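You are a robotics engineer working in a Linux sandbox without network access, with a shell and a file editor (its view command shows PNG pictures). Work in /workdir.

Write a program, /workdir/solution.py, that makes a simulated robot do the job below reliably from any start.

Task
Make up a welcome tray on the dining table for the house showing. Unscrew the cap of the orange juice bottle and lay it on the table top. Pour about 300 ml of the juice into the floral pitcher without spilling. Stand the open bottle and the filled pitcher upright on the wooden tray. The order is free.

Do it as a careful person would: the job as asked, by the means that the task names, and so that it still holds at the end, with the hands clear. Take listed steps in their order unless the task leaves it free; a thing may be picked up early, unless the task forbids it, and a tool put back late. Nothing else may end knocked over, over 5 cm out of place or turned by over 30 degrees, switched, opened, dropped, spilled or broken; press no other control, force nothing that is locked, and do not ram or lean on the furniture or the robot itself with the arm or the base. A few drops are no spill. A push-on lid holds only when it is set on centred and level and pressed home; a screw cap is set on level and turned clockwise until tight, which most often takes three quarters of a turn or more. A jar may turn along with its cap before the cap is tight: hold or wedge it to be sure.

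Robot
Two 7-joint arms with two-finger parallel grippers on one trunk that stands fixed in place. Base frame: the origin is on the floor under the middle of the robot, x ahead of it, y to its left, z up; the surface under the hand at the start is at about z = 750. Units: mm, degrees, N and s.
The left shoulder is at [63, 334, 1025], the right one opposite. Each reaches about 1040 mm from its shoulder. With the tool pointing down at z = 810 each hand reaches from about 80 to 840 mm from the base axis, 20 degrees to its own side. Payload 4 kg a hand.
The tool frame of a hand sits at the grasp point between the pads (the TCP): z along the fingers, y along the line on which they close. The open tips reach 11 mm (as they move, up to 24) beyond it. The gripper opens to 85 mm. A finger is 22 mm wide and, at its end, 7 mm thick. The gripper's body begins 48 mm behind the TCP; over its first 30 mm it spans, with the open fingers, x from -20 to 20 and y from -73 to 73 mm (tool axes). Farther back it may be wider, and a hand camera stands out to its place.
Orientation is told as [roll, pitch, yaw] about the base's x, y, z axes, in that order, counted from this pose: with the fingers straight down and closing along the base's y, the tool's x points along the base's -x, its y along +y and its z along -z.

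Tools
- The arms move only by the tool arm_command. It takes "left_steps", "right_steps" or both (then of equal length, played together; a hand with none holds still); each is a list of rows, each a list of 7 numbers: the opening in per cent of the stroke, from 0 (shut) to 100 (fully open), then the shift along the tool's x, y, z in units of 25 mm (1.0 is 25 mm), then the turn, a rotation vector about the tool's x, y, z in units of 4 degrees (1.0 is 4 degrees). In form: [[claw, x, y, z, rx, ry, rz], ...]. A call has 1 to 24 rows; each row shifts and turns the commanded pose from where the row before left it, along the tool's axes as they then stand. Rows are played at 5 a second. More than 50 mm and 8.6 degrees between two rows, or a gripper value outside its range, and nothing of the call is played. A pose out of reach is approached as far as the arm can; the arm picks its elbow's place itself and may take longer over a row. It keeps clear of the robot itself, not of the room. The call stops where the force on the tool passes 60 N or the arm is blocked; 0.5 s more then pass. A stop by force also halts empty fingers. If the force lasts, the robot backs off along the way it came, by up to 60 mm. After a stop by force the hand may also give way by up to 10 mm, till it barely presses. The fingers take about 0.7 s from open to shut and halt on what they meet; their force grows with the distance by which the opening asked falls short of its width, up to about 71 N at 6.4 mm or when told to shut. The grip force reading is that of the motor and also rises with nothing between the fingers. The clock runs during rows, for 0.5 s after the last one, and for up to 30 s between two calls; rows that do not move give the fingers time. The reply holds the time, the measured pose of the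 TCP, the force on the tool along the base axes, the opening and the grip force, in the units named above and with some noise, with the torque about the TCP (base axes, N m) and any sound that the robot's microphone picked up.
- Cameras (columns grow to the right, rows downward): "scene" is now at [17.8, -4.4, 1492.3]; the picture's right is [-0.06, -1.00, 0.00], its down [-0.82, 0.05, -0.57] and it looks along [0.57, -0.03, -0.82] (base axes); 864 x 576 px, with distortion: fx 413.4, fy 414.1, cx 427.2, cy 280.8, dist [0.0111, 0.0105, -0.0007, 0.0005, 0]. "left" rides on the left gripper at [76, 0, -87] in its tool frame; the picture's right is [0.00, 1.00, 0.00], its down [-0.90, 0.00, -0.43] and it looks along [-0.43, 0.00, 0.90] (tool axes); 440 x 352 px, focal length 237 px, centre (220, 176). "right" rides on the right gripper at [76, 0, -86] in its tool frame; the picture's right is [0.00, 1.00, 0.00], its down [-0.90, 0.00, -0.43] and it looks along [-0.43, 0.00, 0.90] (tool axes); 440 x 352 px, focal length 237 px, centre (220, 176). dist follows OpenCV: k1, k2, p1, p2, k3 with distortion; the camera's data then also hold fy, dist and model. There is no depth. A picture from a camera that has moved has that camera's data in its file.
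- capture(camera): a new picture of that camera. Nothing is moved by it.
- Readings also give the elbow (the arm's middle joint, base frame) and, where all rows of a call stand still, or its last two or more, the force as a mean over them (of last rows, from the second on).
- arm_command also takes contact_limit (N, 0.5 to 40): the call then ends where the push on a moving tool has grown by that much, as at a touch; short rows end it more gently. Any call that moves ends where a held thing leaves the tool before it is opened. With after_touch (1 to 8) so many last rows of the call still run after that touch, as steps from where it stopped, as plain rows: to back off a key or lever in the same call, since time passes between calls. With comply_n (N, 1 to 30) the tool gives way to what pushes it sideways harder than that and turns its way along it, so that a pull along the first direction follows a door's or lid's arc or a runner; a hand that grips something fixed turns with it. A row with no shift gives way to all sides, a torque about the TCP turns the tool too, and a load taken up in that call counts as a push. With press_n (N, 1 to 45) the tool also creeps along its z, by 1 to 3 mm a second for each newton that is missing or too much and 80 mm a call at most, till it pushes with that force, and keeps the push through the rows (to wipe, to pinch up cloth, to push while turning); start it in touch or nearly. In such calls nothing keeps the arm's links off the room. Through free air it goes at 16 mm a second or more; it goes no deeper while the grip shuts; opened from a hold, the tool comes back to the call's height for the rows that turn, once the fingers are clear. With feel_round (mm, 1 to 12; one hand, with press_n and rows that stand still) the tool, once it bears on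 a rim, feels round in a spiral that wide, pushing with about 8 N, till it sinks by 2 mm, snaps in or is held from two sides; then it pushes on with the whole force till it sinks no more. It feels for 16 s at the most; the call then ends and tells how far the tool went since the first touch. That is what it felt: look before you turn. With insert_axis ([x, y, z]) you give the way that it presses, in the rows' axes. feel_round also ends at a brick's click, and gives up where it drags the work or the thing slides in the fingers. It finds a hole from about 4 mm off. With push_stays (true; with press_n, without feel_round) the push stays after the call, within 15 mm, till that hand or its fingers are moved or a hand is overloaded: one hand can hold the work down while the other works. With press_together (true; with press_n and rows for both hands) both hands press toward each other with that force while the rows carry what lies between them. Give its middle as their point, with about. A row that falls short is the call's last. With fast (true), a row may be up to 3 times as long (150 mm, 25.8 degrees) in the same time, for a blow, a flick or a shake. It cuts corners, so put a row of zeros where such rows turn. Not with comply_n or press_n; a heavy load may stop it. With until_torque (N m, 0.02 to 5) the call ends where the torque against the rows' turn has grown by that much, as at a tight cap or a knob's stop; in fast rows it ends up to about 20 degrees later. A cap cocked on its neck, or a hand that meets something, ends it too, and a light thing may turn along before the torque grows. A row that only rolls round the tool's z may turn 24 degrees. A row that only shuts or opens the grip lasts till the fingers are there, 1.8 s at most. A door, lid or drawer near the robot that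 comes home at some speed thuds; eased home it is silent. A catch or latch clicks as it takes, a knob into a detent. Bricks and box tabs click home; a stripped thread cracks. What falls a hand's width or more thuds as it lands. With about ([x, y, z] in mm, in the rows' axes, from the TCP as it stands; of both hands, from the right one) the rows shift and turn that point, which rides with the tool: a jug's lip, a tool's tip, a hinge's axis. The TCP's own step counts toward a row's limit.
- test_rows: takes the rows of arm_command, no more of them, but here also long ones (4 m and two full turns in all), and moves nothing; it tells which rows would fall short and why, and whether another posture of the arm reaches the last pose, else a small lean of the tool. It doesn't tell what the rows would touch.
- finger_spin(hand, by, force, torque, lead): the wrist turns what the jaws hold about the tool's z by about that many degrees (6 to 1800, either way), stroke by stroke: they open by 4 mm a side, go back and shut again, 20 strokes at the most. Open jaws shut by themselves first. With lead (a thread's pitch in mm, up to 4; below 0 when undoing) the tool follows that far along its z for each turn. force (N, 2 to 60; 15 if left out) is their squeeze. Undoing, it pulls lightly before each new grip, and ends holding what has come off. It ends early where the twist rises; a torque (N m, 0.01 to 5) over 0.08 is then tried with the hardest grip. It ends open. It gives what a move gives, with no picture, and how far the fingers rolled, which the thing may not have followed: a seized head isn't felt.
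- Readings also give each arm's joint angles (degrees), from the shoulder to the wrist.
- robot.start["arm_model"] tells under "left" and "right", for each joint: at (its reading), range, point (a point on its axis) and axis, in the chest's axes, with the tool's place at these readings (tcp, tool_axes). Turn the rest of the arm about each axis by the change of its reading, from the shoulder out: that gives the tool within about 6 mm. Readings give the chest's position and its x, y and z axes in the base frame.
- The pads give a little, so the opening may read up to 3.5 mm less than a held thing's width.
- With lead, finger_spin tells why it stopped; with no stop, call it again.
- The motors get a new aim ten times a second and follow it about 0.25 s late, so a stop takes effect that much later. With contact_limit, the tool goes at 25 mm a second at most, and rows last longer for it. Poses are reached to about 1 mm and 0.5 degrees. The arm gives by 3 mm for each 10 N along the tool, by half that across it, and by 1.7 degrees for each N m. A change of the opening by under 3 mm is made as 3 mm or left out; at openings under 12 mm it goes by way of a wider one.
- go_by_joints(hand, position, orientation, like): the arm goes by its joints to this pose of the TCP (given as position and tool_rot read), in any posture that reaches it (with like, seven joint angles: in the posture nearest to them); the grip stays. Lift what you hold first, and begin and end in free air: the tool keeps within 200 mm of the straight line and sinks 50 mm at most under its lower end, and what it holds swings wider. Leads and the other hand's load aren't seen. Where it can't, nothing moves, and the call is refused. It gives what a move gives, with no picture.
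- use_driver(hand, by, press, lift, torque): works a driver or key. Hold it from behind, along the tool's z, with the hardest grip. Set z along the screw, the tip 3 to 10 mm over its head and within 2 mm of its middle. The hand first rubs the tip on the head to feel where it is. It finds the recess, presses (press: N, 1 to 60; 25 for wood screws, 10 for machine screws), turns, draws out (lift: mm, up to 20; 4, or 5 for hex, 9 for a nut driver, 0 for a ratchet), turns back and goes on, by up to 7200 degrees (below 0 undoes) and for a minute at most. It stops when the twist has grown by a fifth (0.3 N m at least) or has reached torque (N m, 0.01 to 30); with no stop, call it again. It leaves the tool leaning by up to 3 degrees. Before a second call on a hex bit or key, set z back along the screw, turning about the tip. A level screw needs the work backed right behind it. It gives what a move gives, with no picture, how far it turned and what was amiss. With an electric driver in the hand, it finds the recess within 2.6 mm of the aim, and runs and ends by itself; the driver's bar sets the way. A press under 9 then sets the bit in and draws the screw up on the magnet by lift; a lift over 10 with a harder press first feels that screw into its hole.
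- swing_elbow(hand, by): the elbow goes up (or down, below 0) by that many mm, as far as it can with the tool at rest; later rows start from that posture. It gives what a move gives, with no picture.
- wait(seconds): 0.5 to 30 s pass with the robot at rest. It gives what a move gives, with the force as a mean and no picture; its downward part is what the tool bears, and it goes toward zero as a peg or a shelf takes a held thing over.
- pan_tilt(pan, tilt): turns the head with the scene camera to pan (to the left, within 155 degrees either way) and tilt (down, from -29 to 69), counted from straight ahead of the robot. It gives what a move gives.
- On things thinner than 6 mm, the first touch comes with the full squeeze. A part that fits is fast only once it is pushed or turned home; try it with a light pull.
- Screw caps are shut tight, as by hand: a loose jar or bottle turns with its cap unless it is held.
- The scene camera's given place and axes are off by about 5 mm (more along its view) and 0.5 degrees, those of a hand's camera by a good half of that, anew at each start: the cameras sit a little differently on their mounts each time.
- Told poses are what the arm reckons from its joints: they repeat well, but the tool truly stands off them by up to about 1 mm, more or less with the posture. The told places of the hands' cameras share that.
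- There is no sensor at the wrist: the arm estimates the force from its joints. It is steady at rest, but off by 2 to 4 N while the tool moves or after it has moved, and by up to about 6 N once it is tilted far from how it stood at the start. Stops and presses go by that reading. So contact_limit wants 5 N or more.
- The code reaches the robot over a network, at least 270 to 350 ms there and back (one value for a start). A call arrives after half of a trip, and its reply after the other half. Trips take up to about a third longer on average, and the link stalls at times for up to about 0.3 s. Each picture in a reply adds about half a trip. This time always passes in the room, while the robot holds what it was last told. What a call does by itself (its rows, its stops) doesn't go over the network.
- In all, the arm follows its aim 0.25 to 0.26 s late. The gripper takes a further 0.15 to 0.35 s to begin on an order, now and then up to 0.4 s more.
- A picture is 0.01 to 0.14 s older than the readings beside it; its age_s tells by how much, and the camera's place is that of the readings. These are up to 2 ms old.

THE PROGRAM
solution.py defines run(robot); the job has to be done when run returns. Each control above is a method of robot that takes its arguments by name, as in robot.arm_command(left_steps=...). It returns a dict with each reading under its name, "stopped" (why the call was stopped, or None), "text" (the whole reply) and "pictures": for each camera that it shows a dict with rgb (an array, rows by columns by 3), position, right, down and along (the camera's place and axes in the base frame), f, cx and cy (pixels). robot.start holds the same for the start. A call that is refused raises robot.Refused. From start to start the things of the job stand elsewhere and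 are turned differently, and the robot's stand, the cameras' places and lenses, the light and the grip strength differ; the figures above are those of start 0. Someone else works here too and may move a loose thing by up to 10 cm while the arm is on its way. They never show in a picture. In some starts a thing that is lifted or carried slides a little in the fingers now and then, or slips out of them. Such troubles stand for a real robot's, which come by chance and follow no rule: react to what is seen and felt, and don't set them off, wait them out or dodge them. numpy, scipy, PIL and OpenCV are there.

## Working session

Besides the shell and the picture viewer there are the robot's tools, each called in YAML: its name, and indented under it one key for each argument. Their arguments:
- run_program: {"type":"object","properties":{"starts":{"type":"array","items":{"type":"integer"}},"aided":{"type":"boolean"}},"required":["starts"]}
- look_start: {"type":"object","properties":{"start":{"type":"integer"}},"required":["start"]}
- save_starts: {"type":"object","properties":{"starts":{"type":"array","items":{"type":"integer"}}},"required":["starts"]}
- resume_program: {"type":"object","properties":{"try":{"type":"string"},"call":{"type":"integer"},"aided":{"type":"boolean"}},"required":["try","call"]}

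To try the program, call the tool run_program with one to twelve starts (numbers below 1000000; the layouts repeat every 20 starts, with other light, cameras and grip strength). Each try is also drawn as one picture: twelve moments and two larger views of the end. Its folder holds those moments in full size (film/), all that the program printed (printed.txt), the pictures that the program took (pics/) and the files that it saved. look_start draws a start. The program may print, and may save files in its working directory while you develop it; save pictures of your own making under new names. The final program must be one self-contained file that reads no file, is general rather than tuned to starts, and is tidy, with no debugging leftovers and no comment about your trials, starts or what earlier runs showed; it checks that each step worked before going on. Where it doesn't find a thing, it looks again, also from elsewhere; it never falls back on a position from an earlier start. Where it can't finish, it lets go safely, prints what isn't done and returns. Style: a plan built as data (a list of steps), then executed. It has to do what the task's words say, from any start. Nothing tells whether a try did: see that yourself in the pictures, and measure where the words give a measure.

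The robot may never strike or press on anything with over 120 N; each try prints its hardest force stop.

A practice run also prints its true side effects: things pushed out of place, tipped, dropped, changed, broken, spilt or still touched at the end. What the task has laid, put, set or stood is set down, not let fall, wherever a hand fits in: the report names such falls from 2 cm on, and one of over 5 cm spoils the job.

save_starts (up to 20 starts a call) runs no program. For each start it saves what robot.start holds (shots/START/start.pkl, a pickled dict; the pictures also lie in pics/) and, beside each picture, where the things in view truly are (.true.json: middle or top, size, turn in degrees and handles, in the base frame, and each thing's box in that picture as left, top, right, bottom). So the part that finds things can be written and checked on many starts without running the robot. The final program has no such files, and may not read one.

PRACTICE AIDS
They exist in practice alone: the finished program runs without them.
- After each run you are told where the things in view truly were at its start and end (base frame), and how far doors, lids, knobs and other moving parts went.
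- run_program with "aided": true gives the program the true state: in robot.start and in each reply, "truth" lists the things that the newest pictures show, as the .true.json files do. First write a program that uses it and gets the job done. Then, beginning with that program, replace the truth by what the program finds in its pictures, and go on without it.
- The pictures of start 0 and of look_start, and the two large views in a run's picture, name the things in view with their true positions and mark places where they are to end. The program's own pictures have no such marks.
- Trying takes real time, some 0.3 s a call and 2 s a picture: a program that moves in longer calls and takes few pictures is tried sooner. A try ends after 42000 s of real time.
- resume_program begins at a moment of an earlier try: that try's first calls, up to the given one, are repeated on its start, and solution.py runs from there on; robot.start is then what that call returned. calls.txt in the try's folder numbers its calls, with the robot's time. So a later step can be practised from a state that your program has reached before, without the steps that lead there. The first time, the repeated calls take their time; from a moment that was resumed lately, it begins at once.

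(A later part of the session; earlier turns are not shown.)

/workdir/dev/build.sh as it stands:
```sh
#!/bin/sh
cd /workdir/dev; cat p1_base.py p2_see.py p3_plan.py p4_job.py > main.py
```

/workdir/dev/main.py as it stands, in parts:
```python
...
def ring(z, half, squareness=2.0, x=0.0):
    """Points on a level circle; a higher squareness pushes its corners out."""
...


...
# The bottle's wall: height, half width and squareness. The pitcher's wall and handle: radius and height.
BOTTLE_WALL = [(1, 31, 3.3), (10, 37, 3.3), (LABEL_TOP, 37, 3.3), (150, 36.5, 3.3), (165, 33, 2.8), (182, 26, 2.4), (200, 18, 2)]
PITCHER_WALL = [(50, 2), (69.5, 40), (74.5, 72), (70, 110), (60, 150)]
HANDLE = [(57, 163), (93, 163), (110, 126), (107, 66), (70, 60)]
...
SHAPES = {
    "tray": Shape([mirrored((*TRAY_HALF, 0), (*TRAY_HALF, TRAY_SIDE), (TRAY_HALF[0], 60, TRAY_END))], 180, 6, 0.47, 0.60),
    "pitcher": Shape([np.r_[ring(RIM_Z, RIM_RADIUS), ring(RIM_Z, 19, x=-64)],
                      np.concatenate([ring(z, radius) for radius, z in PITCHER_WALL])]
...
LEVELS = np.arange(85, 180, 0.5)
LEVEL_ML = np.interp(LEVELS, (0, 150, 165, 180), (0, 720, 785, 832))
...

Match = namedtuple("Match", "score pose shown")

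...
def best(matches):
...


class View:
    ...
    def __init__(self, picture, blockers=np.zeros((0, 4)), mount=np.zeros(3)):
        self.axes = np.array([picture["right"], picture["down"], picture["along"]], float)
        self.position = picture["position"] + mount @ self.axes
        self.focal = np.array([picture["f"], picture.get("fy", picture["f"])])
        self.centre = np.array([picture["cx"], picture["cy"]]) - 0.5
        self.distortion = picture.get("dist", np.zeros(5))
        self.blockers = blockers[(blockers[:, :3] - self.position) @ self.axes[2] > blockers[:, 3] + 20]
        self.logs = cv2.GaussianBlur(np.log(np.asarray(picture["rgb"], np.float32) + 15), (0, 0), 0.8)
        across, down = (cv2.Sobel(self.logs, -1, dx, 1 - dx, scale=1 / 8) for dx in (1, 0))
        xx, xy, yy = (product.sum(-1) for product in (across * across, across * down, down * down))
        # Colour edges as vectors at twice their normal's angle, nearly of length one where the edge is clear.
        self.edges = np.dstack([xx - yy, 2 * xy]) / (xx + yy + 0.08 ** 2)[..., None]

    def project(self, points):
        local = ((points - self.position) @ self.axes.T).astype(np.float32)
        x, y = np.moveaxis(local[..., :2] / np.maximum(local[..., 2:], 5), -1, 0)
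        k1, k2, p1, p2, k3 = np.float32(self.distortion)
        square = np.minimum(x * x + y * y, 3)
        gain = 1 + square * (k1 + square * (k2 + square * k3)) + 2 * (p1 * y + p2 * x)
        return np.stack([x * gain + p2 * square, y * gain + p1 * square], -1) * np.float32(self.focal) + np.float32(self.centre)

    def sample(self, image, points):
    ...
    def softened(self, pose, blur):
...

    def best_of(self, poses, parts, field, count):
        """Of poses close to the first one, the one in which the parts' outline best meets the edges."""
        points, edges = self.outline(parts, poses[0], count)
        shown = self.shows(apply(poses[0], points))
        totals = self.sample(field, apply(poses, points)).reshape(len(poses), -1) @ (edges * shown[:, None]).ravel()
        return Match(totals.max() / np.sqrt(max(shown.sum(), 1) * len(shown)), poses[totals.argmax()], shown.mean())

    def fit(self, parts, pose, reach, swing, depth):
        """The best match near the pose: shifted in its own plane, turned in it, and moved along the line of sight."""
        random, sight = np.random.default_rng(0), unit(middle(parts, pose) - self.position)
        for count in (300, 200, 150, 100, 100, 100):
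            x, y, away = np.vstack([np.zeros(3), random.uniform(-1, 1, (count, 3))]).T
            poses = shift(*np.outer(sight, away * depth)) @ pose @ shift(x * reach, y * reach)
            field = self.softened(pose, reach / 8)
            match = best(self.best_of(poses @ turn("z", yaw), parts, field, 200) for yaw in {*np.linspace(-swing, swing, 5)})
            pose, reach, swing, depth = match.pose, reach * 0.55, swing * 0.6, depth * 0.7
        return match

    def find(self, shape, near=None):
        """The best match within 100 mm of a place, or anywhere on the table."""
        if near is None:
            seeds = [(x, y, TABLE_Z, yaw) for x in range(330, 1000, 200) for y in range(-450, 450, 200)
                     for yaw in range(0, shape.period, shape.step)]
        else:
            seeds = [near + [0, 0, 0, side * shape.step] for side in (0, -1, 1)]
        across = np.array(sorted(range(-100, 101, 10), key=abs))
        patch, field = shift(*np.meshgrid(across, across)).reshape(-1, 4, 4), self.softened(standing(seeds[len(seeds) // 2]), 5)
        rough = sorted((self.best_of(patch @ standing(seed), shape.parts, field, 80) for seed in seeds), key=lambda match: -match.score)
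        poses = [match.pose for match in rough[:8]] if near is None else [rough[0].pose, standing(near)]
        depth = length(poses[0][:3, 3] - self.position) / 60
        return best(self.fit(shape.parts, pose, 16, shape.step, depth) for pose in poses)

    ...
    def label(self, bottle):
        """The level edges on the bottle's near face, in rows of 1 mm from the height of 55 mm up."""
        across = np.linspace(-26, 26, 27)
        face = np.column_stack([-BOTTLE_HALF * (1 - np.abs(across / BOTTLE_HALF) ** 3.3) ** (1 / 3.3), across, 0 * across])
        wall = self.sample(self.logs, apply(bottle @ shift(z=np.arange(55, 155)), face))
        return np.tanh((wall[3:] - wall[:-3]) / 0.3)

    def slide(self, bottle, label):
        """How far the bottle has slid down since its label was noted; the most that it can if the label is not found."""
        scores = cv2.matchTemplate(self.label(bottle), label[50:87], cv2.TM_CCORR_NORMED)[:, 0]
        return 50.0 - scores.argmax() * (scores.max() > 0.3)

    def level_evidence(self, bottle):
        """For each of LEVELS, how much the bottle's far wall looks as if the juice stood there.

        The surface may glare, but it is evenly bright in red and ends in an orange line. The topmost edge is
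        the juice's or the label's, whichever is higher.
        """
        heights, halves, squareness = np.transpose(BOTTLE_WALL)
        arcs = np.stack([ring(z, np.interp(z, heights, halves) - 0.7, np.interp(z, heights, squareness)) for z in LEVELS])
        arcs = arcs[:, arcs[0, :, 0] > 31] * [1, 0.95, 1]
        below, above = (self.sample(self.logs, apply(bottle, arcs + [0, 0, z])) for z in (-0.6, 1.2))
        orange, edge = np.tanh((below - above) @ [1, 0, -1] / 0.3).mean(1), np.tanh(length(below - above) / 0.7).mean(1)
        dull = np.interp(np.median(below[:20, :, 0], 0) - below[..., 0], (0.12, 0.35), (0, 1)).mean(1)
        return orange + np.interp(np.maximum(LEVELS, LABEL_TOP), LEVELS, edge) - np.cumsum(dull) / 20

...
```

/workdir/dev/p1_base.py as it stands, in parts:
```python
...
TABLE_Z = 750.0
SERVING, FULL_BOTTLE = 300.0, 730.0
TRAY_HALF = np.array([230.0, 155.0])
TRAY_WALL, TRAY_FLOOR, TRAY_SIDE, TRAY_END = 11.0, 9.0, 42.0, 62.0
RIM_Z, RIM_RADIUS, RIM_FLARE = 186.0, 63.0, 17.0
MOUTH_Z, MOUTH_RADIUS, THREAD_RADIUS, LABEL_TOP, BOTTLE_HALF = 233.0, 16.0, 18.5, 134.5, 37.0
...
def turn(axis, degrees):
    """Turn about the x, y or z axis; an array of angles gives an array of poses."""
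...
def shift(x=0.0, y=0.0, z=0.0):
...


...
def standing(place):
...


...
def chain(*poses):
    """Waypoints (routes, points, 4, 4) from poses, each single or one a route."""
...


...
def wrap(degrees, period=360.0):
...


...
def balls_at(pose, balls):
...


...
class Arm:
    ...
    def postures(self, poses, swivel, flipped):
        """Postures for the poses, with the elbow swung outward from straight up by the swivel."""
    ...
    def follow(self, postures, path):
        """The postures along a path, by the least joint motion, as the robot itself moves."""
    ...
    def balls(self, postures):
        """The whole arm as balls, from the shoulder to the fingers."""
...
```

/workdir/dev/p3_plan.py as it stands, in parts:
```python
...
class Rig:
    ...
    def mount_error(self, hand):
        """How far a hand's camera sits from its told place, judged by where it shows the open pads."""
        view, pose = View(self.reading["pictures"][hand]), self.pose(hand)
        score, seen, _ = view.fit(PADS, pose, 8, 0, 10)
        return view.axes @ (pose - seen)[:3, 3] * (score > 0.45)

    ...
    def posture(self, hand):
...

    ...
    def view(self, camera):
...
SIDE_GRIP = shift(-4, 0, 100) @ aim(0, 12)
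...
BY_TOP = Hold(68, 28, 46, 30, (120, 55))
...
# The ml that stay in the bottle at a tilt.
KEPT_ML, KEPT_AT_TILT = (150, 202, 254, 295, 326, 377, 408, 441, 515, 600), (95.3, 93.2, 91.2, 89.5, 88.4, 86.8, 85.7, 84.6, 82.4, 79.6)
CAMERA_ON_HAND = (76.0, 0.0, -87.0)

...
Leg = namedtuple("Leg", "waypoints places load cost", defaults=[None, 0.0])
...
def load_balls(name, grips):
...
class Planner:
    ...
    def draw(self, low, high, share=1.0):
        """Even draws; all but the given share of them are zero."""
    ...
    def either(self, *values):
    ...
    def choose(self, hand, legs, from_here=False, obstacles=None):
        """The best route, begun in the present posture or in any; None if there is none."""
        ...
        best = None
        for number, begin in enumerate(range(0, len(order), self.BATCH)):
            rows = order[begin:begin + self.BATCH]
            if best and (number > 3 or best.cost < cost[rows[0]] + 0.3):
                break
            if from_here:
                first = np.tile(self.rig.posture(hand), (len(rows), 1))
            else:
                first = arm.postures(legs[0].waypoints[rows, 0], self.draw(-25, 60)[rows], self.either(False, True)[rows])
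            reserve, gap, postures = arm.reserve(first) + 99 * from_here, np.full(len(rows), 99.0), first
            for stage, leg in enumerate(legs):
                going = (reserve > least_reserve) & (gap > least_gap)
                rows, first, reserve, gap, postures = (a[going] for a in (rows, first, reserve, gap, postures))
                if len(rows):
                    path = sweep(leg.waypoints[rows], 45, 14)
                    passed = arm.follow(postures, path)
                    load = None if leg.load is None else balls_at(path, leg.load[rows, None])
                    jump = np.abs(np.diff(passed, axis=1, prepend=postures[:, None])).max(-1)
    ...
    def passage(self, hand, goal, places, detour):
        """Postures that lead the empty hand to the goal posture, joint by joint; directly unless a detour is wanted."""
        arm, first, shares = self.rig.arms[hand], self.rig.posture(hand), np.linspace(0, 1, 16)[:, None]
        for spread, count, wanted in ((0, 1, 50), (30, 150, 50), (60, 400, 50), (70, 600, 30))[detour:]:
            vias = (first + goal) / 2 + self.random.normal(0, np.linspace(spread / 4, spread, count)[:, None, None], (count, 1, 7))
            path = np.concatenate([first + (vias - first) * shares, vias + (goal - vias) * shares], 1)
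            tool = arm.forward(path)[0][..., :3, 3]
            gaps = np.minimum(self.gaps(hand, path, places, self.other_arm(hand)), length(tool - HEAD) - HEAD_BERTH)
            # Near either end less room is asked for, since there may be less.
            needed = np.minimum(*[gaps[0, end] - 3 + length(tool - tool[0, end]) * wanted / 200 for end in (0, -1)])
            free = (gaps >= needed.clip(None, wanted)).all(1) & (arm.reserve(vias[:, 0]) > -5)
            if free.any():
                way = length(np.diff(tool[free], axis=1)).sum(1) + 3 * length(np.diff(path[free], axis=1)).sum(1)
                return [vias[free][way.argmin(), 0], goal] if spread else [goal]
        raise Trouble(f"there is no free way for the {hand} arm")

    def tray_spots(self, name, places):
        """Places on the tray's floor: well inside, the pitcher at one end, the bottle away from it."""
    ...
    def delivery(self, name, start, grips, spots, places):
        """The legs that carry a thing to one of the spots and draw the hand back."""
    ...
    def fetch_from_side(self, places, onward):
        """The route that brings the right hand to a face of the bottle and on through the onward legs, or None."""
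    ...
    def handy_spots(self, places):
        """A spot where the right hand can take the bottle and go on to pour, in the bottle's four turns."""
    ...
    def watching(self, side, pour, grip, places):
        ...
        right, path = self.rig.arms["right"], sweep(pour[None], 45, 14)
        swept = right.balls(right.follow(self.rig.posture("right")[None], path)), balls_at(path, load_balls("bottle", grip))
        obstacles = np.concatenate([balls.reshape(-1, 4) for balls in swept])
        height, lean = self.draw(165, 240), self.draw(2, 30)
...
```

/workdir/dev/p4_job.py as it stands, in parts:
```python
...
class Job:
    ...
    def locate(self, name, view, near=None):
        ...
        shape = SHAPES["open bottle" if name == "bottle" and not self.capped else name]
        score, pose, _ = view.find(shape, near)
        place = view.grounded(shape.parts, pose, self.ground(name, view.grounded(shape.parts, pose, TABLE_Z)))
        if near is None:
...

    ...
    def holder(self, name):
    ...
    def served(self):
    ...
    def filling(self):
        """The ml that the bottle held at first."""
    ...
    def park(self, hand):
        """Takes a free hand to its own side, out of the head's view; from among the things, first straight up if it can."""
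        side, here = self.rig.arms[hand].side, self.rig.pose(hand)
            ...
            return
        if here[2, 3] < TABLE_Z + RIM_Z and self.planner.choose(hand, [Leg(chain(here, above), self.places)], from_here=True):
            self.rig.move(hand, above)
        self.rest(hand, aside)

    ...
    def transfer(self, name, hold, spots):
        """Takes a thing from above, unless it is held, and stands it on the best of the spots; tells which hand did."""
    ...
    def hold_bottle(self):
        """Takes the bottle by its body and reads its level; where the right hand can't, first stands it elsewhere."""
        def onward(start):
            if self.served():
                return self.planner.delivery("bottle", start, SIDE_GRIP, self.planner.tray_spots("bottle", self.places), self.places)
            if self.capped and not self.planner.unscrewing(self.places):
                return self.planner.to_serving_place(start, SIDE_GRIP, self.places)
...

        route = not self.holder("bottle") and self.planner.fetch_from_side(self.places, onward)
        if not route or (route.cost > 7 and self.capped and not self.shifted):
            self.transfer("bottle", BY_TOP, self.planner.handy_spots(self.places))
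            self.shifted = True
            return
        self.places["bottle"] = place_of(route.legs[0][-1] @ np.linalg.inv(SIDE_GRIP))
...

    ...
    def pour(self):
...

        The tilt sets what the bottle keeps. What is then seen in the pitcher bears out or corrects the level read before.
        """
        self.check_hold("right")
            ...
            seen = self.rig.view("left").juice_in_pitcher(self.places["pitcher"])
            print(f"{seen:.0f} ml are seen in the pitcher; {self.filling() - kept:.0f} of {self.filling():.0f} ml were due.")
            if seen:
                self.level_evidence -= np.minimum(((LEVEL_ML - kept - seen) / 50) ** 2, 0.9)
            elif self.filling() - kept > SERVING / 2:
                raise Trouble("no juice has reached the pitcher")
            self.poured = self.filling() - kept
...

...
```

```bash
cd /workdir; python3 - <<'E'
p='dev/p4_job.py'
s=open(p).read()
old='''            self.transfer("bottle", BY_TOP, self.planner.handy_spots(self.places))
            self.shifted = True
'''
new='''            spots = self.planner.tray_spots("bottle", self.places) if self.served() else self.planner.handy_spots(self.places)
            self.transfer("bottle", BY_TOP, spots)
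            self.shifted = True
'''
assert old in s
s=s.replace(old,new)
open(p,'w').write(s)
E
dev/build.sh; cat dev/t28.py; sed -n 1,200p dev/mock.py
```

```text
from mock import *
import mock
for k,seed in eval(sys.argv[1]):
    print(Mock(k,seed).P0)
    od=M.Job.deliver
    def dl(self,hand,spots):
        n=self.held[hand].name; a=self.places[n].copy(); od(self,hand,spots); dl.n+=1
        if dl.n<6: print(hand,n,a,self.places[n],file=sys.stderr)
        else: raise ValueError
    dl.n=0; M.Job.deliver=dl
    with contextlib.redirect_stdout(io.StringIO()): one(k,seed)
    M.Job.deliver=od
"""Kinematic stand-in for the robot: tests planning and job logic offline."""
import sys,pickle,json,time,io,contextlib; sys.path.insert(0,'/workdir/dev')
import main as M
from main import *
np.set_printoptions(precision=1,suppress=True,linewidth=170)
def layout(k):
    t={x['name']:x for x in json.load(open(f'/workdir/shots/{k}/pics/000_scene.true.json'))['things']}
    return truth_places(t)
def truth_places(t):
    P={}
    for n,m in (('tray','wooden tray'),('pitcher','floral pitcher'),('bottle','orange juice bottle'),('cap','lid')):
        if m in t:
            x=t[m]; p=np.array([*x['centre'][:2],x['foot_top_z'][0],x['yaw']],float)
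            if n=='pitcher': p[:2]-=17*np.array([np.cos(np.radians(p[3])),np.sin(np.radians(p[3]))])
            P[n]=p
    return P
class Mock:
    class Refused(Exception): pass
    def __init__(s,k,seed=0):
        s.start=pickle.load(open(f'/workdir/shots/{k}/start.pkl','rb')); s.arms={h:Arm(h,s.start) for h in('left','right')}
        s.q={h:np.array(s.start[h+'_joint angles']) for h in s.arms}; s.w=dict.fromkeys(s.arms,85.2); s.t=0; s.calls=0
        P=layout(k); P.pop('cap',0); rng=np.random.default_rng(seed)
        while seed:
            Q={n:p.copy() for n,p in P.items()}; n=rng.choice(list(P)); a=rng.uniform(0,6.3)
            Q[n][:2]+=rng.uniform(50,100)*np.array([np.cos(a),np.sin(a)])
            for m in('pitcher','bottle'): Q[m][3]=rng.uniform(-180,180)
            if all(gap_to_things(balls_at(standing(Q[m]),np.array(BALLS[m],float)),without(Q,m))>10 and Q[m][0]>285 for m in('pitcher','bottle')) and room_on_tray(Q['tray'],Q['pitcher'])<-95: P=Q; break
        s.P={n:standing(p) for n,p in P.items()}; s.P0=P; s.held={}; s.vol=600; s.poured=0; s.mingap=999; s.minres=99; s.log=[]; s.rng=np.random.default_rng(seed*20+k); s.wild=seed>=100; s.ev=[]
    def T(s,h): return s.arms[h].forward(s.q[h])[0]
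    def reply(s,stopped=None):
        r={'stopped':stopped,'time':s.t}; s.calls+=1
        for h in s.arms:
            T=s.T(h); r[h+'_position']=T[:3,3].tolist(); r[h+'_tool_rot']=Rotation.from_matrix(T[:3,:3]*[-1,1,-1]).as_euler('xyz',degrees=True).tolist()
            r[h+'_joint angles']=s.q[h].tolist(); r[h+'_grip_width']=s.w[h]; r[h+'_grip_force']=30*(h in s.held)
        return r
    def places(s): return {n:place_of(T) for n,T in s.P.items()}
    def upd(s,h):
        s.minres=min(s.minres,s.arms[h].reserve(s.q[h])) if s.t>20 else 99
        if h in s.held:
            n,g=s.held[h]; s.P[n]=s.T(h)@np.linalg.inv(g)
            if n=='bottle':
                tilt=np.degrees(np.arccos(min(1,s.P[n][2,2]))); v=min(s.vol,np.interp(-tilt,-np.array(KEPT_AT_TILT),KEPT_ML,right=900)); s.poured+=s.vol-v; s.vol=v
    def capture(s,camera): s.t+=.4; return {'pictures':{camera:s.start['pictures'][camera]}}
    def pan_tilt(s,**k): return s.reply()
    def wait(s,seconds): s.t+=seconds; return s.reply()
    def go_by_joints(s,hand,position,orientation,like):
        s.t+=1.2+np.abs(s.q[hand]-like).max()/50; s.q[hand]=np.array(like); s.upd(hand); return s.reply()
    def finger_spin(s,hand,**k):
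        s.t+=28; s.q[hand]=s.arms[hand].follow(s.q[hand][None],(s.T(hand)@turn('z',np.arange(-10,-151,-10)))[None])[0,-1]; s.P['cap']=s.P['bottle']@shift(z=221); s.held[hand]='cap',np.linalg.inv(s.P['cap'])@s.T(hand); s.w[hand]=40.5; return s.reply('off')
    def arm_command(s,left_steps=None,right_steps=None,contact_limit=None):
        h,rows=('left',left_steps) if left_steps else ('right',right_steps); assert len(rows)<=24
        T=s.T(h); s.t+=.85
        for r in np.array(rows):
            if length(r[1:4])>2 or length(r[4:])>2.15: raise s.Refused(f'row too long {r}')
            D=shift(*r[1:4]*25); D[:3,:3]=Rotation.from_rotvec(r[4:]*4,degrees=True).as_matrix(); T=T@D; s.t+=.2
            s.q[h]=s.arms[h].follow(s.q[h][None],T[None,None])[0,0]; s.upd(h)
            if length(s.T(h)[:3,3]-T[:3,3])>3: return s.reply(f'short {s.q[h]} {length(s.arms[h].to_wrist(T)):.0f} row {r} {[sys._getframe(i).f_code.co_name for i in range(3,6)]}')
            if min(abs(r[0]*.852-o) for o in (0,64,28,36))>.1: s.held.pop(h,0); s.w[h]=r[0]*.852
            elif h not in s.held:
                n=min(without(s.P,'tray'),key=lambda n:apart(s.P[n][:3,3],T[:3,3]))
                if len(rows)==1 and r[0]*.852<s.w[h]-3: s.held[h]=n,np.linalg.inv(s.P[n])@s.T(h); s.w[h]={'pitcher':2.5,'cap':40,'bottle':64 if T[2,3]<900 else 40}[n]
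            if h in s.held and s.wild:
                n,g=s.held[h]; p=s.places(); z=750+9*(room_on_tray(p['tray'],p[n])>0)
                if 8<p[n][2]-z<45 and s.rng.random()<.02:
                    p[n][2]=z; s.P[n]=standing(p[n]); del s.held[h]; s.ev.append('out '+n); return s.reply('left the tool')
                if p[n][2]-z>40 and n=='bottle' and g[2,3]<125 and s.P[n][2,2]>.99 and s.rng.random()<.02:
                    d=s.rng.uniform(3,20); s.held[h]=n,raised(g,d); s.ev.append(f'slide {d:.0f}')
            if contact_limit and h in s.held and r[3]*T[2,2]<0:
                p=s.places(); n=s.held[h][0]
                if p[n][2]<750+9*(room_on_tray(p['tray'],p[n])>0): return s.reply('touch')
        return s.reply()
def one(k,seed):
    m=Mock(k,seed); bias=np.r_[m.rng.normal(0,6,2),0,0]
    def mkview(self,camera): v=M.View.__new__(M.View); v.camera=camera; return v
    def loc(self,name,view,near=None):
        p=m.places()[name]
        if view.camera=='scene': p=p+bias+np.r_[m.rng.normal(0,1.5,2),0,m.rng.normal(0,.3 if name=='tray' else 3)]
        if near is not None: p[3]=near[3]+wrap(p[3]-near[3],SHAPES[name].period)
        return p
    M.Job.locate=loc; M.View.level_evidence=lambda *a:np.exp(-((LEVEL_ML-m.vol)/10)**2)+(seed%2)*1.5*np.exp(-((LEVEL_ML-450)/10)**2); M.View.juice_in_pitcher=lambda *a:m.poured; M.Rig.view=mkview; M.View.label=lambda *a:0; M.View.slide=lambda *a:m.held['right'][1][2,3]-100; M.Rig.mount_error=lambda *a:np.zeros(3)
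    costs=[]; orig=M.Planner.choose
    def ch(self,hand,*a,**kw):
        t=time.process_time(); r=orig(self,hand,*a,**kw); costs.append(f"{hand[0]}{'-' if r is None else round(float(r.cost),1)}/{time.process_time()-t:.1f}s"); return r
    M.Planner.choose=ch; op=M.Planner.passage; og=M.Planner.gaps; lv=[]
    def gp(self,*a):
        if sys._getframe(1).f_code.co_name=='passage': lv[-1]+=1
        return og(self,*a)
    def ps(self,*a): lv.append(0); return op(self,*a)
    M.Planner.passage=ps; M.Planner.gaps=gp
    out=io.StringIO(); t=time.time()
    try:
        with contextlib.redirect_stdout(out): M.run(m)
    except Exception as e:
        import traceback; out.write('Trouble EXC '+traceback.format_exc()[-600:])
    M.Planner.choose=orig; M.Planner.passage=op; M.Planner.gaps=og; costs.append('LV'+''.join(map(str,lv)))
    L=out.getvalue().splitlines(); p=m.places()
    print(k,seed,L[-1][:22],f'ml={m.poured:.0f} t={m.t:.0f} calls={m.calls} cpu={time.time()-t:.0f} res={m.minres:.0f} d={apart(p["bottle"],p["pitcher"]):.0f} room={room_on_tray(p["tray"],p["pitcher"]):.0f},{room_on_tray(p["tray"],p["bottle"]):.0f}',' '.join(costs),flush=True)
    tr=[l for l in L if 'Trouble' in l]
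    if tr: print('    ',m.ev,[t[9:50] for t in tr if 'left the tool' not in t and 'not in the' not in t and 'has slid' not in t],L[-3:] if 'EXC' in out.getvalue() and 'Trouble' not in L[-1] else '')
if __name__=='__main__':
    for seed in eval(sys.argv[2]):
        for k in eval(sys.argv[1]): one(k,seed)
```

```bash
cd /workdir; export OMP_NUM_THREADS=1 OPENBLAS_NUM_THREADS=1; python3 dev/mock.py "[3]" "[14,17]" | cut -c1-400; python3 dev/mock.py "[13]" "[17]" | cut -c1-400; cat dev/wrap.py
```

```text
3 14 Done. ml=300 t=311 calls=128 cpu=10 res=4 d=206 room=118,70 l4.5/0.3s r3.9/0.1s r3.6/0.1s l0.2/0.0s r-/0.2s r2.9/0.1s l0.7/0.1s r0.6/0.1s r0.5/0.1s l0.2/0.0s r1.5/0.3s l0.2/0.0s l2.4/0.5s l2.8/0.4s l0.0/0.0s r1.1/0.4s l1.9/0.0s r-/1.6s r1.0/0.1s r0.0/0.0s r-/1.3s l4.4/0.5s r-/0.4s l6.4/0.6s LV11111111111122
3 17 Done. ml=300 t=333 calls=142 cpu=14 res=-3 d=190 room=101,108 l4.4/0.1s r4.0/0.2s r3.0/0.3s l0.2/0.0s r3.0/0.4s l0.2/0.0s l1.9/0.4s l2.1/0.4s l0.1/0.0s r-/0.0s r0.8/0.1s r-/0.2s r4.9/0.3s l0.4/0.1s r0.4/0.1s r0.2/0.1s r1.2/0.5s r0.8/0.4s l2.0/0.0s r11.1/1.3s r-/1.7s r-/1.6s r1.1/0.1s r0.7/0.1s r-/0.8s l4.7/0.5s r8.0/0.5s l2.7/0.6s LV1112111111111111
     [] ['there is no free way to pour', 'there is no free way to set the bottle do'] 
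13 17 Done. ml=300 t=290 calls=121 cpu=7 res=-1 d=128 room=102,71 l4.0/0.1s r7.4/0.1s l2.1/0.2s l0.3/0.0s r4.6/0.4s l0.3/0.0s l1.6/0.5s l1.6/0.5s l0.0/0.0s r-/0.0s r0.8/0.1s r-/0.2s r4.0/0.1s l0.6/0.1s r0.6/0.1s r0.5/0.1s r1.5/0.3s r1.0/0.5s l2.1/0.0s r4.6/0.4s r6.9/1.0s r0.0/0.0s LV11111111111111
     [] ['there is no free way to pour'] 
"""Development wrapper: logs calls, records pictures with the truth, optionally feeds the truth to the job."""
import sys,os,pickle,time; sys.path.insert(0,'/workdir/dev')
import main as M
from main import *
from mock import truth_places
np.set_printoptions(precision=1,suppress=True,linewidth=190)
NAMES={'tray':'wooden tray','pitcher':'floral pitcher','bottle':'orange juice bottle','cap':'lid'}
class Spy:
    def __init__(s,robot):
        s.robot=robot; s.start=robot.start; s.Refused=robot.Refused; s.n=0; s.truth={}; s.fresh=set(); s.job=None; s.note(robot.start); s.last={}
        s.dir='/workdir/data/'+os.path.basename(os.getcwd()); os.makedirs(s.dir,exist_ok=True); s.t0=time.time()
        pickle.dump(dict(robot.start),open(s.dir+'/start.pk','wb'))
    def note(s,r):
        s.fresh={t['name'] for t in r.get('truth',[])}
        for t in r.get('truth',[]): s.truth[t['name']]=t
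    def __getattr__(s,name):
        def f(**kw):
            try: r=getattr(s.robot,name)(**kw)
            except s.Refused as e:
                print('REFUSED',name,e,np.array(kw.get('like',0)),'from',s.job.rig.posture(kw.get('hand','left')),np.array(kw.get('position',0))); raise
            s.n+=1; s.note(r); job=s.job
            h=kw.get('hand') or ('left' if 'left_steps' in kw else 'right')
            if name=='capture':
                c=kw['camera']; p=dict(r['pictures'][c]); rgb=p.pop('rgb'); s.file=f'{s.dir}/{s.n:03d}_{c}'
                cv2.imwrite(s.file+'.png',np.asarray(rgb)[...,::-1])
                s.meta=dict(picture=p,camera=c,truth=dict(s.truth),fresh=s.fresh,reading={k:v for k,v in job.rig.reading.items() if k not in('pictures','arm_model','truth','text')},
                    held={k:(v.name,v.grip.copy()) for k,v in job.held.items()},places={k:v.copy() for k,v in job.places.items()},capped=job.capped,asks=[],caller=[sys._getframe(i).f_code.co_name for i in range(2,6)])
                s.save(); line=f'  {s.n} capture {c}'
            else:
                line=f"  {s.n} t={r['time']:.0f} {name[:6]} {h[0]} p={np.array(r[h+'_position']).round().astype(int)} w={r[h+'_grip_width']}/{r[h+'_grip_force']:.0f} F={np.array(r[h+'_force'])} T={np.array(r[h+'_ft_torque'])*10}"
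                if r['stopped']: line+=' STOP '+str(r['stopped']).replace('the force on the tool changed by as much as was asked','touch').split('; the commanded')[0]
                if r.get('sound'): line+=' SOUND '+str(r['sound'])
                if name=='go_by_joints': line+=f" dq={np.abs(np.array(r[h+'_joint angles'])-kw['like']).max():.0f} like={np.array(kw['like']).round()}"
                if name in('finger_spin','go_by_joints'): line+=f" q={r[h+'_joint angles']}"
                for hh,L in job.held.items():
                    if NAMES[L.name] in s.fresh and hh==h:
                        t=s.truth[NAMES[L.name]]; T=shift(*r[h+'_position']); T[:3,:3]=Rotation.from_euler('xyz',r[h+'_tool_rot'],degrees=True).as_matrix()*[-1,1,-1]
                        B=T@np.linalg.inv(L.grip); c=B@[{'pitcher':17}.get(L.name,0),0,{'pitcher':93,'bottle':116.5,'cap':7.5}[L.name],1]
                        line+=f" held {L.name} off={(np.array(t['centre'])-c[:3])@B[:3,:3]} tilt={t['tilt']}"
            held=[L.name for L in job.held.values()]
            for k,n in NAMES.items():
                if n in s.fresh:
                    t=s.truth[n]; now=np.array([*t['centre'],t['yaw'],t['tilt']],float)
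                    if k in held or (k=='cap' and job.capped): s.last.pop(k,0); continue
                    if k in s.last and (length(now[:3]-s.last[k][:3])>2.5 or abs(wrap(now[3]-s.last[k][3]))>2.5 or now[4]!=s.last[k][4]): line+=f' MOVED {k} {s.last[k]} -> {now}'
                    s.last[k]=now
            print(line); return r
        return f
    def save(s): pickle.dump(s.meta,open(s.file+'.pk','wb'))
class Dry(Exception): pass
def make(use_truth,shadow=False,dry=False):
    def run(robot):
        spy=Spy(robot); Base=M.Job; own=Base.locate; init=Base.__init__
        def __init__(self,r): spy.job=self; init(self,r)
        def locate(self,name,view,near=None):
            spy.meta['asks'].append((name,None if near is None else near.copy())); spy.save()
            found=own(self,name,view,near) if shadow or not use_truth else None; sc=spy.score
            true=truth_places(spy.truth).get(name) if NAMES[name] in spy.fresh else None
            if true is not None:
                per={'bottle':90,'tray':180}.get(name,360)
                if found is not None: print(f'     see {name} {sc} err',np.r_[(found-true)[:3],wrap(found[3]-true[3],per)])
                elif shadow or not use_truth: print(f'     see {name} {sc} NOT FOUND')
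                if near is not None: true[3]=near[3]+wrap(true[3]-near[3],per)
                if spy.truth[NAMES[name]]['tilt']>10: true=None
            elif not use_truth: print(f'     see {name} {sc}',found)
            return true if use_truth else found
        Base.__init__=__init__; Base.locate=locate; spy.score=''
        V=M.View; find=V.find; jb=V.level_evidence; jp=V.juice_in_pitcher; tip=Base.tip; sl=V.slide
        def sl2(self,B,label):
            c=cv2.matchTemplate(self.label(B),label[50:87],cv2.TM_CCORR_NORMED)[:,0]; r=sl(self,B,label); print(f'     slide {r} {c.max():.2f}'); return r
        V.slide=sl2
        def find2(self,shape,near=None):
            r=find(self,shape,near); spy.score=f"{'near' if near is not None else 'glob'} {r.score:.2f} {r.shown:.2f}"; return r
        def jb2(self,B):
            e=r=jb(self,B); L=LEVELS[e.argmax()]; far=np.abs(LEVELS-L)>4; spy.meta['bottle']=B; spy.save()
            print(f'level {L} {e.max():.2f} next {LEVELS[far][e[far].argmax()]} {e[far].max():.2f}'); return r
        def jp2(self,p):
            r=jp(self,p); spy.meta['pitcher']=p; spy.save()
            if dry: return 300. if spy.job.poured else min(300,spy.job.filling()-430)
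            print(f'juice {r:.0f}'); return r
        def tip2(self,tipped,tilt):
            print(f'tilt {tilt:.1f}')
            if not dry: return tip(self,tipped,tilt)
            if self.poured: return
            self.rig.follow('right',tipped(np.arange(0,46,3.))); self.rig.follow('right',tipped(np.arange(45,-1,-3.)))
        V.find=find2; V.level_evidence=jb2; V.juice_in_pitcher=jp2; Base.tip=tip2
        out=sys.stdout; sys.stdout=open(spy.dir+'/log.txt','w',buffering=1)
        try: M.run(spy)
        finally:
            Base.__init__=init; Base.locate=own; V.find=find; V.level_evidence=jb; V.juice_in_pitcher=jp; Base.tip=tip; V.slide=sl; sys.stdout.close(); sys.stdout=out; L=open(spy.dir+'/log.txt').read().splitlines()
            print(' | '.join(l[:90] for l in L if l.startswith(('Trouble','Not done','Done','level','juice','REFUSED')))[:700],'real',round(time.time()-spy.t0))
    return run
```

```bash
cd /workdir; awk 'length>120 {print FILENAME":"FNR": "length}' dev/p[1-4]_*.py; python3 -m pyflakes dev/main.py 2>&1 | head; python3 - <<'E'
import re,ast
s=open('/workdir/dev/main.py').read()
t=ast.parse(s)
names=set()
for n in ast.walk(t):
    if isinstance(n,(ast.FunctionDef,ast.ClassDef)): names.add(n.name)
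    if isinstance(n,ast.Name) and isinstance(n.ctx,ast.Store): names.add(n.id)
    if isinstance(n,ast.Attribute) and isinstance(n.ctx,ast.Store): names.add(n.attr)
for n in sorted(names):
    if len(re.findall(r'\b'+n+r'\b',s))<2: print('unused',n)
E
grep -n "self.name\|\.shown" dev/main.py
```

```text
dev/p2_see.py:23: 129
dev/p2_see.py:31: 122
dev/p2_see.py:81: 128
dev/p2_see.py:131: 125
dev/p2_see.py:143: 128
dev/p2_see.py:144: 136
dev/p2_see.py:157: 123
dev/p2_see.py:162: 121
dev/p2_see.py:173: 122
dev/p3_plan.py:110: 136
dev/p3_plan.py:199: 122
dev/p3_plan.py:226: 131
dev/p3_plan.py:349: 124
dev/p4_job.py:108: 124
dev/p4_job.py:113: 126
dev/p4_job.py:249: 133
dev/p4_job.py:256: 126
dev/p4_job.py:304: 122
dev/p4_job.py:319: 125
python3.13: No module named pyflakes
165:        self.name, self.side = name, 1 if name == "left" else -1
```

```bash
cd /workdir; mkdir -p keep/c6; cp dev/p[1-4]_*.py keep/c6/; python3 - <<'E'
def sub(p,*pairs):
    s=open(p).read()
    for a,b in pairs:
        assert s.count(a)==1,(p,a,s.count(a))
        s=s.replace(a,b)
    open(p,'w').write(s)
sub('dev/p1_base.py',('self.name, self.side = name, 1 if name == "left" else -1','self.side = 1 if name == "left" else -1'))
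sub('dev/p2_see.py',
('''(150, 36.5, 3.3), (165, 33, 2.8), (182, 26, 2.4), (200, 18, 2)]''','''(150, 36.5, 3.3),
               (165, 33, 2.8), (182, 26, 2.4), (200, 18, 2)]'''),
('''(TRAY_HALF[0], 60, TRAY_END))], 180, 6, 0.47, 0.60),''','''(TRAY_HALF[0], 60, TRAY_END))],
                  180, 6, 0.47, 0.60),'''),
('Match = namedtuple("Match", "score pose shown")','Match = namedtuple("Match", "score pose")'),
(', poses[totals.argmax()], shown.mean())',', poses[totals.argmax()])'),
('''        return np.stack([x * gain + p2 * square, y * gain + p1 * square], -1) * np.float32(self.focal) + np.float32(self.centre)
''','''        return np.stack([x * gain + p2 * square, y * gain + p1 * square], -1) * self.focal + self.centre
'''),
('self.focal = np.array([picture["f"], picture.get("fy", picture["f"])])','self.focal = np.float32([picture["f"], picture.get("fy", picture["f"])])'),
('self.centre = np.array([picture["cx"], picture["cy"]]) - 0.5','self.centre = np.float32([picture["cx"] - 0.5, picture["cy"] - 0.5])'),
('''            field = self.softened(pose, reach / 8)
            match = best(self.best_of(poses @ turn("z", yaw), parts, field, 200) for yaw in {*np.linspace(-swing, swing, 5)})
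''','''            field, yaws = self.softened(pose, reach / 8), np.unique(np.linspace(-swing, swing, 5))
            match = best(self.best_of(poses @ turn("z", yaw), parts, field, 200) for yaw in yaws)
'''),
('''        patch, field = shift(*np.meshgrid(across, across)).reshape(-1, 4, 4), self.softened(standing(seeds[len(seeds) // 2]), 5)
        rough = sorted((self.best_of(patch @ standing(seed), shape.parts, field, 80) for seed in seeds), key=lambda match: -match.score)
''','''        patch = shift(*np.meshgrid(across, across)).reshape(-1, 4, 4)
        field = self.softened(standing(seeds[len(seeds) // 2]), 5)
        rough = [self.best_of(patch @ standing(seed), shape.parts, field, 80) for seed in seeds]
        rough.sort(key=lambda match: -match.score)
'''),
('''        face = np.column_stack([-BOTTLE_HALF * (1 - np.abs(across / BOTTLE_HALF) ** 3.3) ** (1 / 3.3), across, 0 * across])
''','''        depth = BOTTLE_HALF * (1 - np.abs(across / BOTTLE_HALF) ** 3.3) ** (1 / 3.3)
        face = np.column_stack([-depth, across, 0 * across])
'''),
('"""How far the bottle has slid down since its label was noted; the most that it can if the label is not found."""',
 '"""How far the bottle has slid down since its label was noted; the most it can if the label is not found."""'),
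('''        arcs = np.stack([ring(z, np.interp(z, heights, halves) - 0.7, np.interp(z, heights, squareness)) for z in LEVELS])
''','''        arcs = np.stack([ring(z, np.interp(z, heights, halves) - 0.7, np.interp(z, heights, squareness))
                         for z in LEVELS])
'''))
sub('dev/p3_plan.py',
('score, seen, _ = view.fit','score, seen = view.fit'),
('''KEPT_ML, KEPT_AT_TILT = (150, 202, 254, 295, 326, 377, 408, 441, 515, 600), (95.3, 93.2, 91.2, 89.5, 88.4, 86.8, 85.7, 84.6, 82.4, 79.6)
''','''KEPT_ML = (150, 202, 254, 295, 326, 377, 408, 441, 515, 600)
KEPT_AT_TILT = (95.3, 93.2, 91.2, 89.5, 88.4, 86.8, 85.7, 84.6, 82.4, 79.6)
'''),
('''            vias = (first + goal) / 2 + self.random.normal(0, np.linspace(spread / 4, spread, count)[:, None, None], (count, 1, 7))
''','''            spreads = np.linspace(spread / 4, spread, count)[:, None, None]
            vias = (first + goal) / 2 + self.random.normal(0, spreads, (count, 1, 7))
'''),
('''                first = arm.postures(legs[0].waypoints[rows, 0], self.draw(-25, 60)[rows], self.either(False, True)[rows])
''','''                swivel, flipped = self.draw(-25, 60)[rows], self.either(False, True)[rows]
                first = arm.postures(legs[0].waypoints[rows, 0], swivel, flipped)
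'''),
('''        swept = right.balls(right.follow(self.rig.posture("right")[None], path)), balls_at(path, load_balls("bottle", grip))
''','''        postures = right.follow(self.rig.posture("right")[None], path)
        swept = right.balls(postures), balls_at(path, load_balls("bottle", grip))
'''))
sub('dev/p4_job.py',
('score, pose, _ = view.find','score, pose = view.find'),
('''"""Takes a free hand to its own side, out of the head's view; from among the things, first straight up if it can."""''',
 '''"""Takes a free hand to its own side, out of the head's view; from among the things, first straight up."""'''),
('''        if here[2, 3] < TABLE_Z + RIM_Z and self.planner.choose(hand, [Leg(chain(here, above), self.places)], from_here=True):
''','''        low = here[2, 3] < TABLE_Z + RIM_Z
        if low and self.planner.choose(hand, [Leg(chain(here, above), self.places)], from_here=True):
'''),
('''        """Takes the bottle by its body and reads its level; where the right hand can't, first stands it elsewhere."""
        def onward(start):
            if self.served():
                return self.planner.delivery("bottle", start, SIDE_GRIP, self.planner.tray_spots("bottle", self.places), self.places)
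''','''        """Takes the bottle by its body and reads its level; where the right hand can't, moves it by its top."""
        def onward(start):
            if self.served():
                return self.planner.delivery("bottle", start, SIDE_GRIP, on_tray, self.places)
'''),
('''        route = not self.holder("bottle") and self.planner.fetch_from_side(self.places, onward)
''','''        on_tray = self.planner.tray_spots("bottle", self.places)
        route = not self.holder("bottle") and self.planner.fetch_from_side(self.places, onward)
'''),
('''            spots = self.planner.tray_spots("bottle", self.places) if self.served() else self.planner.handy_spots(self.places)
            self.transfer("bottle", BY_TOP, spots)
''','''            self.transfer("bottle", BY_TOP, on_tray if self.served() else self.planner.handy_spots(self.places))
'''),
('''        The tilt sets what the bottle keeps. What is then seen in the pitcher bears out or corrects the level read before.
''','''        The tilt sets what the bottle keeps. What is then seen in the pitcher bears out or corrects the level read.
'''),
('''            print(f"{seen:.0f} ml are seen in the pitcher; {self.filling() - kept:.0f} of {self.filling():.0f} ml were due.")
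            if seen:
                self.level_evidence -= np.minimum(((LEVEL_ML - kept - seen) / 50) ** 2, 0.9)
            elif self.filling() - kept > SERVING / 2:
''','''            due = self.filling() - kept
            print(f"{seen:.0f} ml are seen in the pitcher; {due:.0f} of {self.filling():.0f} ml were due.")
            if seen:
                self.level_evidence -= np.minimum(((LEVEL_ML - kept - seen) / 50) ** 2, 0.9)
            elif due > SERVING / 2:
'''))
sub('dev/wrap.py',(' {r.score:.2f} {r.shown:.2f}"',' {r.score:.2f}"'))
E
dev/build.sh; awk 'length>120 {print FILENAME":"FNR": "length}' dev/main.py; timeout 570 dev/mk.sh "[0,21,22,121,122]" > v/m.txt; grep -c Done v/m.txt; grep -v "Done" v/m.txt | cut -c1-200 | head -30
```

```text
100
     ['out pitcher'] [] 
     ['out bottle', 'out bottle', 'slide 19', 'slide 11'] ['the right hand did not get through: short'] 
     ['slide 4', 'out cap', 'slide 15'] [] 
     ['slide 18', 'out bottle'] [] 
     ['out pitcher', 'slide 14', 'slide 11', 'slide 4'] [] 
     ['slide 13', 'out bottle'] [] 
     ['out bottle', 'slide 16'] [] 
     ['out bottle', 'out bottle', 'slide 5'] [] 
     ['out bottle', 'slide 15', 'slide 18'] [] 
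     ['slide 14', 'out bottle'] [] 
     ['out pitcher', 'slide 4'] [] 
     ['out bottle', 'slide 14'] [] 
     ['out bottle', 'slide 8', 'slide 13', 'out bottle'] [] 
     ['out pitcher', 'out bottle', 'slide 4', 'out bottle'] [] 
     ['slide 13', 'slide 14'] [] 
     [] ['there is no free way to set the cap down'] 
     ['out bottle'] [] 
     ['out bottle'] [] 
     ['out pitcher', 'slide 6', 'slide 8', 'slide 15', 'slide 15', 'slide 7'] [] 
     ['out pitcher', 'slide 17', 'slide 3', 'out bottle'] [] 
     ['slide 12', 'slide 3'] [] 
     ['out pitcher', 'slide 5', 'out bottle'] [] 
     ['out pitcher', 'slide 19', 'slide 14', 'slide 14'] [] 
     ['slide 5', 'out bottle'] [] 
     ['out cap', 'slide 6', 'out bottle'] [] 
     ['out pitcher'] [] 
     ['slide 8', 'slide 20'] [] 
     ['out cap'] [] 
     ['out cap', 'out cap'] [] 
     ['out bottle'] [] 
```

```bash
cd /workdir; dev/build.sh; cp dev/main.py solution.py; python3 -c "import solution; print('ok')"; md5sum solution.py; cat dev/t22.py; cat dev/t20.py; df -h /workdir | tail -1
```

```text
ok
4b3006d459c48dffd667dffe1d051e9f  solution.py
from ds import *
import re
def far_wall(v,place):
    S=SHAPES['open bottle']; B=v.find(S,place).pose
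    zs=np.arange(40,160,.5); a=np.radians(np.arange(-40,41,1.))
    d=(B[:3,3]-v.position)@B[:3,:3]; a=a+np.arctan2(d[1],d[0]); o=np.column_stack([np.cos(a),np.sin(a)]); o=36.4*o/np.linalg.norm(o,3.3,axis=1,keepdims=True)
    pts=apply(B,np.stack([np.column_stack([o,0*a+z]) for z in zs])); w=v.sample(v.logs,pts)[:,20:61]
    org=np.median(w@[1,0,-1],1); blue=np.median(w[...,2],1)
    k=np.argmax((blue[:-8]-blue[8:])*(np.abs(zs[4:-4]-134.5)<12)); top=zs[4+k]
    lin=np.exp(blue); j=np.argmax((org[:-12]-org[12:])*(zs[6:-6]<top-25)*(zs[6:-6]>top-85)); j2=j+6-8+np.argmax((lin[4:]-lin[:-4])[j+6-8-2:j+6+10-2])
    return zs,pts,top,zs[6+j],zs[j2]
if __name__=='__main__':
  ims=[]
  for d in sorted(glob.glob('/workdir/data/'+sys.argv[1])):
    m=load(files(d.split('/')[-1],'scene')[-1]); v=m['view']; log=open(d+'/log.txt').read()
    zs,pts,top,j,j2=far_wall(v,m['true']['bottle']); L0=float(re.search(r'level ([\d.]+)',log)[1])
    print(d[-3:],L0,top,j,j2,'poured',round(4.8*(L0-(134.5-top+j))),round(4.8*(L0-(134.5-top+j2))),'disc',re.findall(r'juice (\d+)',log),re.findall(r'\ntilt ([\d.]+)',log),re.findall(r'wait .*held bottle off=.*tilt=(\d+)',log))
    im=cv2.resize(v.sample(np.ascontiguousarray(m['picture']['rgb'][...,::-1]),pts)[::-1],(120,480))
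    for z in (top,j,j2): y=int((160-z)*4)-1; cv2.line(im,(0,y),(25,y),(255,0,0),1)
    ims.append(im)
  sheet(ims,12)
from ds import *
ims=[]
for f in files(sys.argv[1],'left'):
    if 'pitcher' not in pickle.load(open(f,'rb')): continue
    m=load(f); v=m['view']; P=standing(m['pitcher'])
    g=np.arange(-80,80,.5); X,Y=np.meshgrid(g,g); pts=np.dstack([X,Y,0*X+DISC_Z])
    im=v.sample(np.ascontiguousarray(m['picture']['rgb'][...,::-1]),apply(P,pts)).copy()
    ml=v.juice_in_pitcher(m['pitcher']); r=np.interp(ml,DISC_ML,DISC_RADII)
    for a in range(0,360,15): cv2.circle(im,(int(160+2*r*np.cos(np.radians(a))),int(160+2*r*np.sin(np.radians(a)))),1,(255,0,0),-1)
    cv2.putText(im,f"{f.split('start')[-1][:7]} {ml:.0f} r{r:.1f} h{v.position[2]-759:.0f}",(2,12),0,0.45,(0,0,255),1); ims.append(im)
sheet(ims,5)
/dev/vda        252G  4.0G   78G   5% /
```

run_program:
  starts: [712,713]

```text
start 712: the program ran to its end; ended at 301 s after 126 calls; force stops 0; side effects: none; picture: runs/017_start712/film.png
truly, at the start (base frame, mm): orange juice bottle middle [484.0, -215.0, 866.0], turned 14.0 degrees; dining table top top [670.0, -40.0, 750.0], turned 90.0 degrees; floral pitcher middle [624.0, -117.0, 843.0], turned -92.0 degrees; wooden tray middle [650.0, 200.0, 781.0], turned 0.0 degrees; lid middle [484.0, -215.0, 979.0], turned 14.0 degrees
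truly, at the end (base frame, mm): orange juice bottle middle [536.0, 167.0, 875.0], turned -1.0 degrees; dining table top top [670.0, -40.0, 750.0], turned 90.0 degrees; floral pitcher middle [741.0, 198.0, 852.0], turned -90.0 degrees; wooden tray middle [650.0, 200.0, 781.0], turned 0.0 degrees
Next: find the tray, the pitcher and the bottle
Next: stand the pitcher on the tray
Next: find the tray, the pitcher and the bottle
Next: take hold of the shut bottle
Next: unscrew the cap
Next: put the cap down
Next: find the tray, the pitcher and the bottle
Next: pour 300 ml into the pitcher
303 ml are seen in the pitcher; 276 of 706 ml were due.
328 ml are seen in the pitcher; 300 of 708 ml were due.
Next: stand the bottle on the tray
Next: find the tray, the pitcher and the bottle
Done.

start 713: the program ran to its end; ended at 300 s after 115 calls; force stops 0; side effects: none; picture: runs/017_start713/film.png
truly, at the start (base frame, mm): orange juice bottle middle [319.0, -151.0, 866.0], turned -3.0 degrees; dining table top top [670.0, 10.0, 750.0], turned 90.0 degrees; floral pitcher middle [666.0, -100.0, 843.0], turned 0.0 degrees; wooden tray middle [630.0, 374.0, 781.0], turned -178.0 degrees; lid middle [319.0, -151.0, 979.0], turned -3.0 degrees
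truly, at the end (base frame, mm): orange juice bottle middle [718.0, 307.0, 875.0], turned -49.0 degrees; dining table top top [670.0, 10.0, 750.0], turned 90.0 degrees; floral pitcher middle [571.0, 412.0, 852.0], turned -8.0 degrees; wooden tray middle [630.0, 374.0, 781.0], turned -178.0 degrees
Next: find the tray, the pitcher and the bottle
Next: stand the pitcher on the tray
Next: find the tray, the pitcher and the bottle
Next: take hold of the shut bottle
Next: unscrew the cap
Next: put the cap down
Next: find the tray, the pitcher and the bottle
Next: pour 300 ml into the pitcher
220 ml are seen in the pitcher; 230 of 660 ml were due.
301 ml are seen in the pitcher; 300 of 660 ml were due.
Next: stand the bottle on the tray
Next: find the tray, the pitcher and the bottle
Done.
```

```bash
cd /workdir; md5sum solution.py dev/main.py; ls runs | tail -4; ls runs/017_start712 runs/017_start712/pics | head -90; head -5 runs/017_start712/calls.txt
```

```text
4b3006d459c48dffd667dffe1d051e9f  solution.py
4b3006d459c48dffd667dffe1d051e9f  dev/main.py
015_start619
016_start609
017_start712
017_start713
runs/017_start712:
calls.txt
film
film.png
pics
printed.txt
solution.py

runs/017_start712/pics:
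000_left.json
000_left.png
000_right.json
000_right.png
000_scene.json
000_scene.png
010_scene.json
010_scene.png
017_left.json
017_left.png
019_left.json
019_left.png
022_left.json
022_left.png
024_left.json
024_left.png
032_scene.json
032_scene.png
043_scene.json
043_scene.png
048_right.json
048_right.png
051_right.json
051_right.png
053_right.json
053_right.png
055_right.json
055_right.png
059_right.json
059_right.png
061_right.json
061_right.png
064_right.json
064_right.png
066_right.json
066_right.png
068_right.json
068_right.png
069_scene.json
069_scene.png
074_left.json
074_left.png
077_left.json
077_left.png
079_left.json
079_left.png
081_left.json
081_left.png
097_scene.json
097_scene.png
101_left.json
101_left.png
107_scene.json
107_scene.png
109_right.json
109_right.png
111_right.json
111_right.png
117_left.json
117_left.png
126_left.json
126_left.png
127_left.json
127_left.png
136_left.json
136_left.png
143_scene.json
143_scene.png
154_scene.json
154_scene.png
1 4.8 s go_by_joints
2 9.6 s go_by_joints
3 13.3 s go_by_joints
4 17.0 s go_by_joints
5 20.7 s go_by_joints
```

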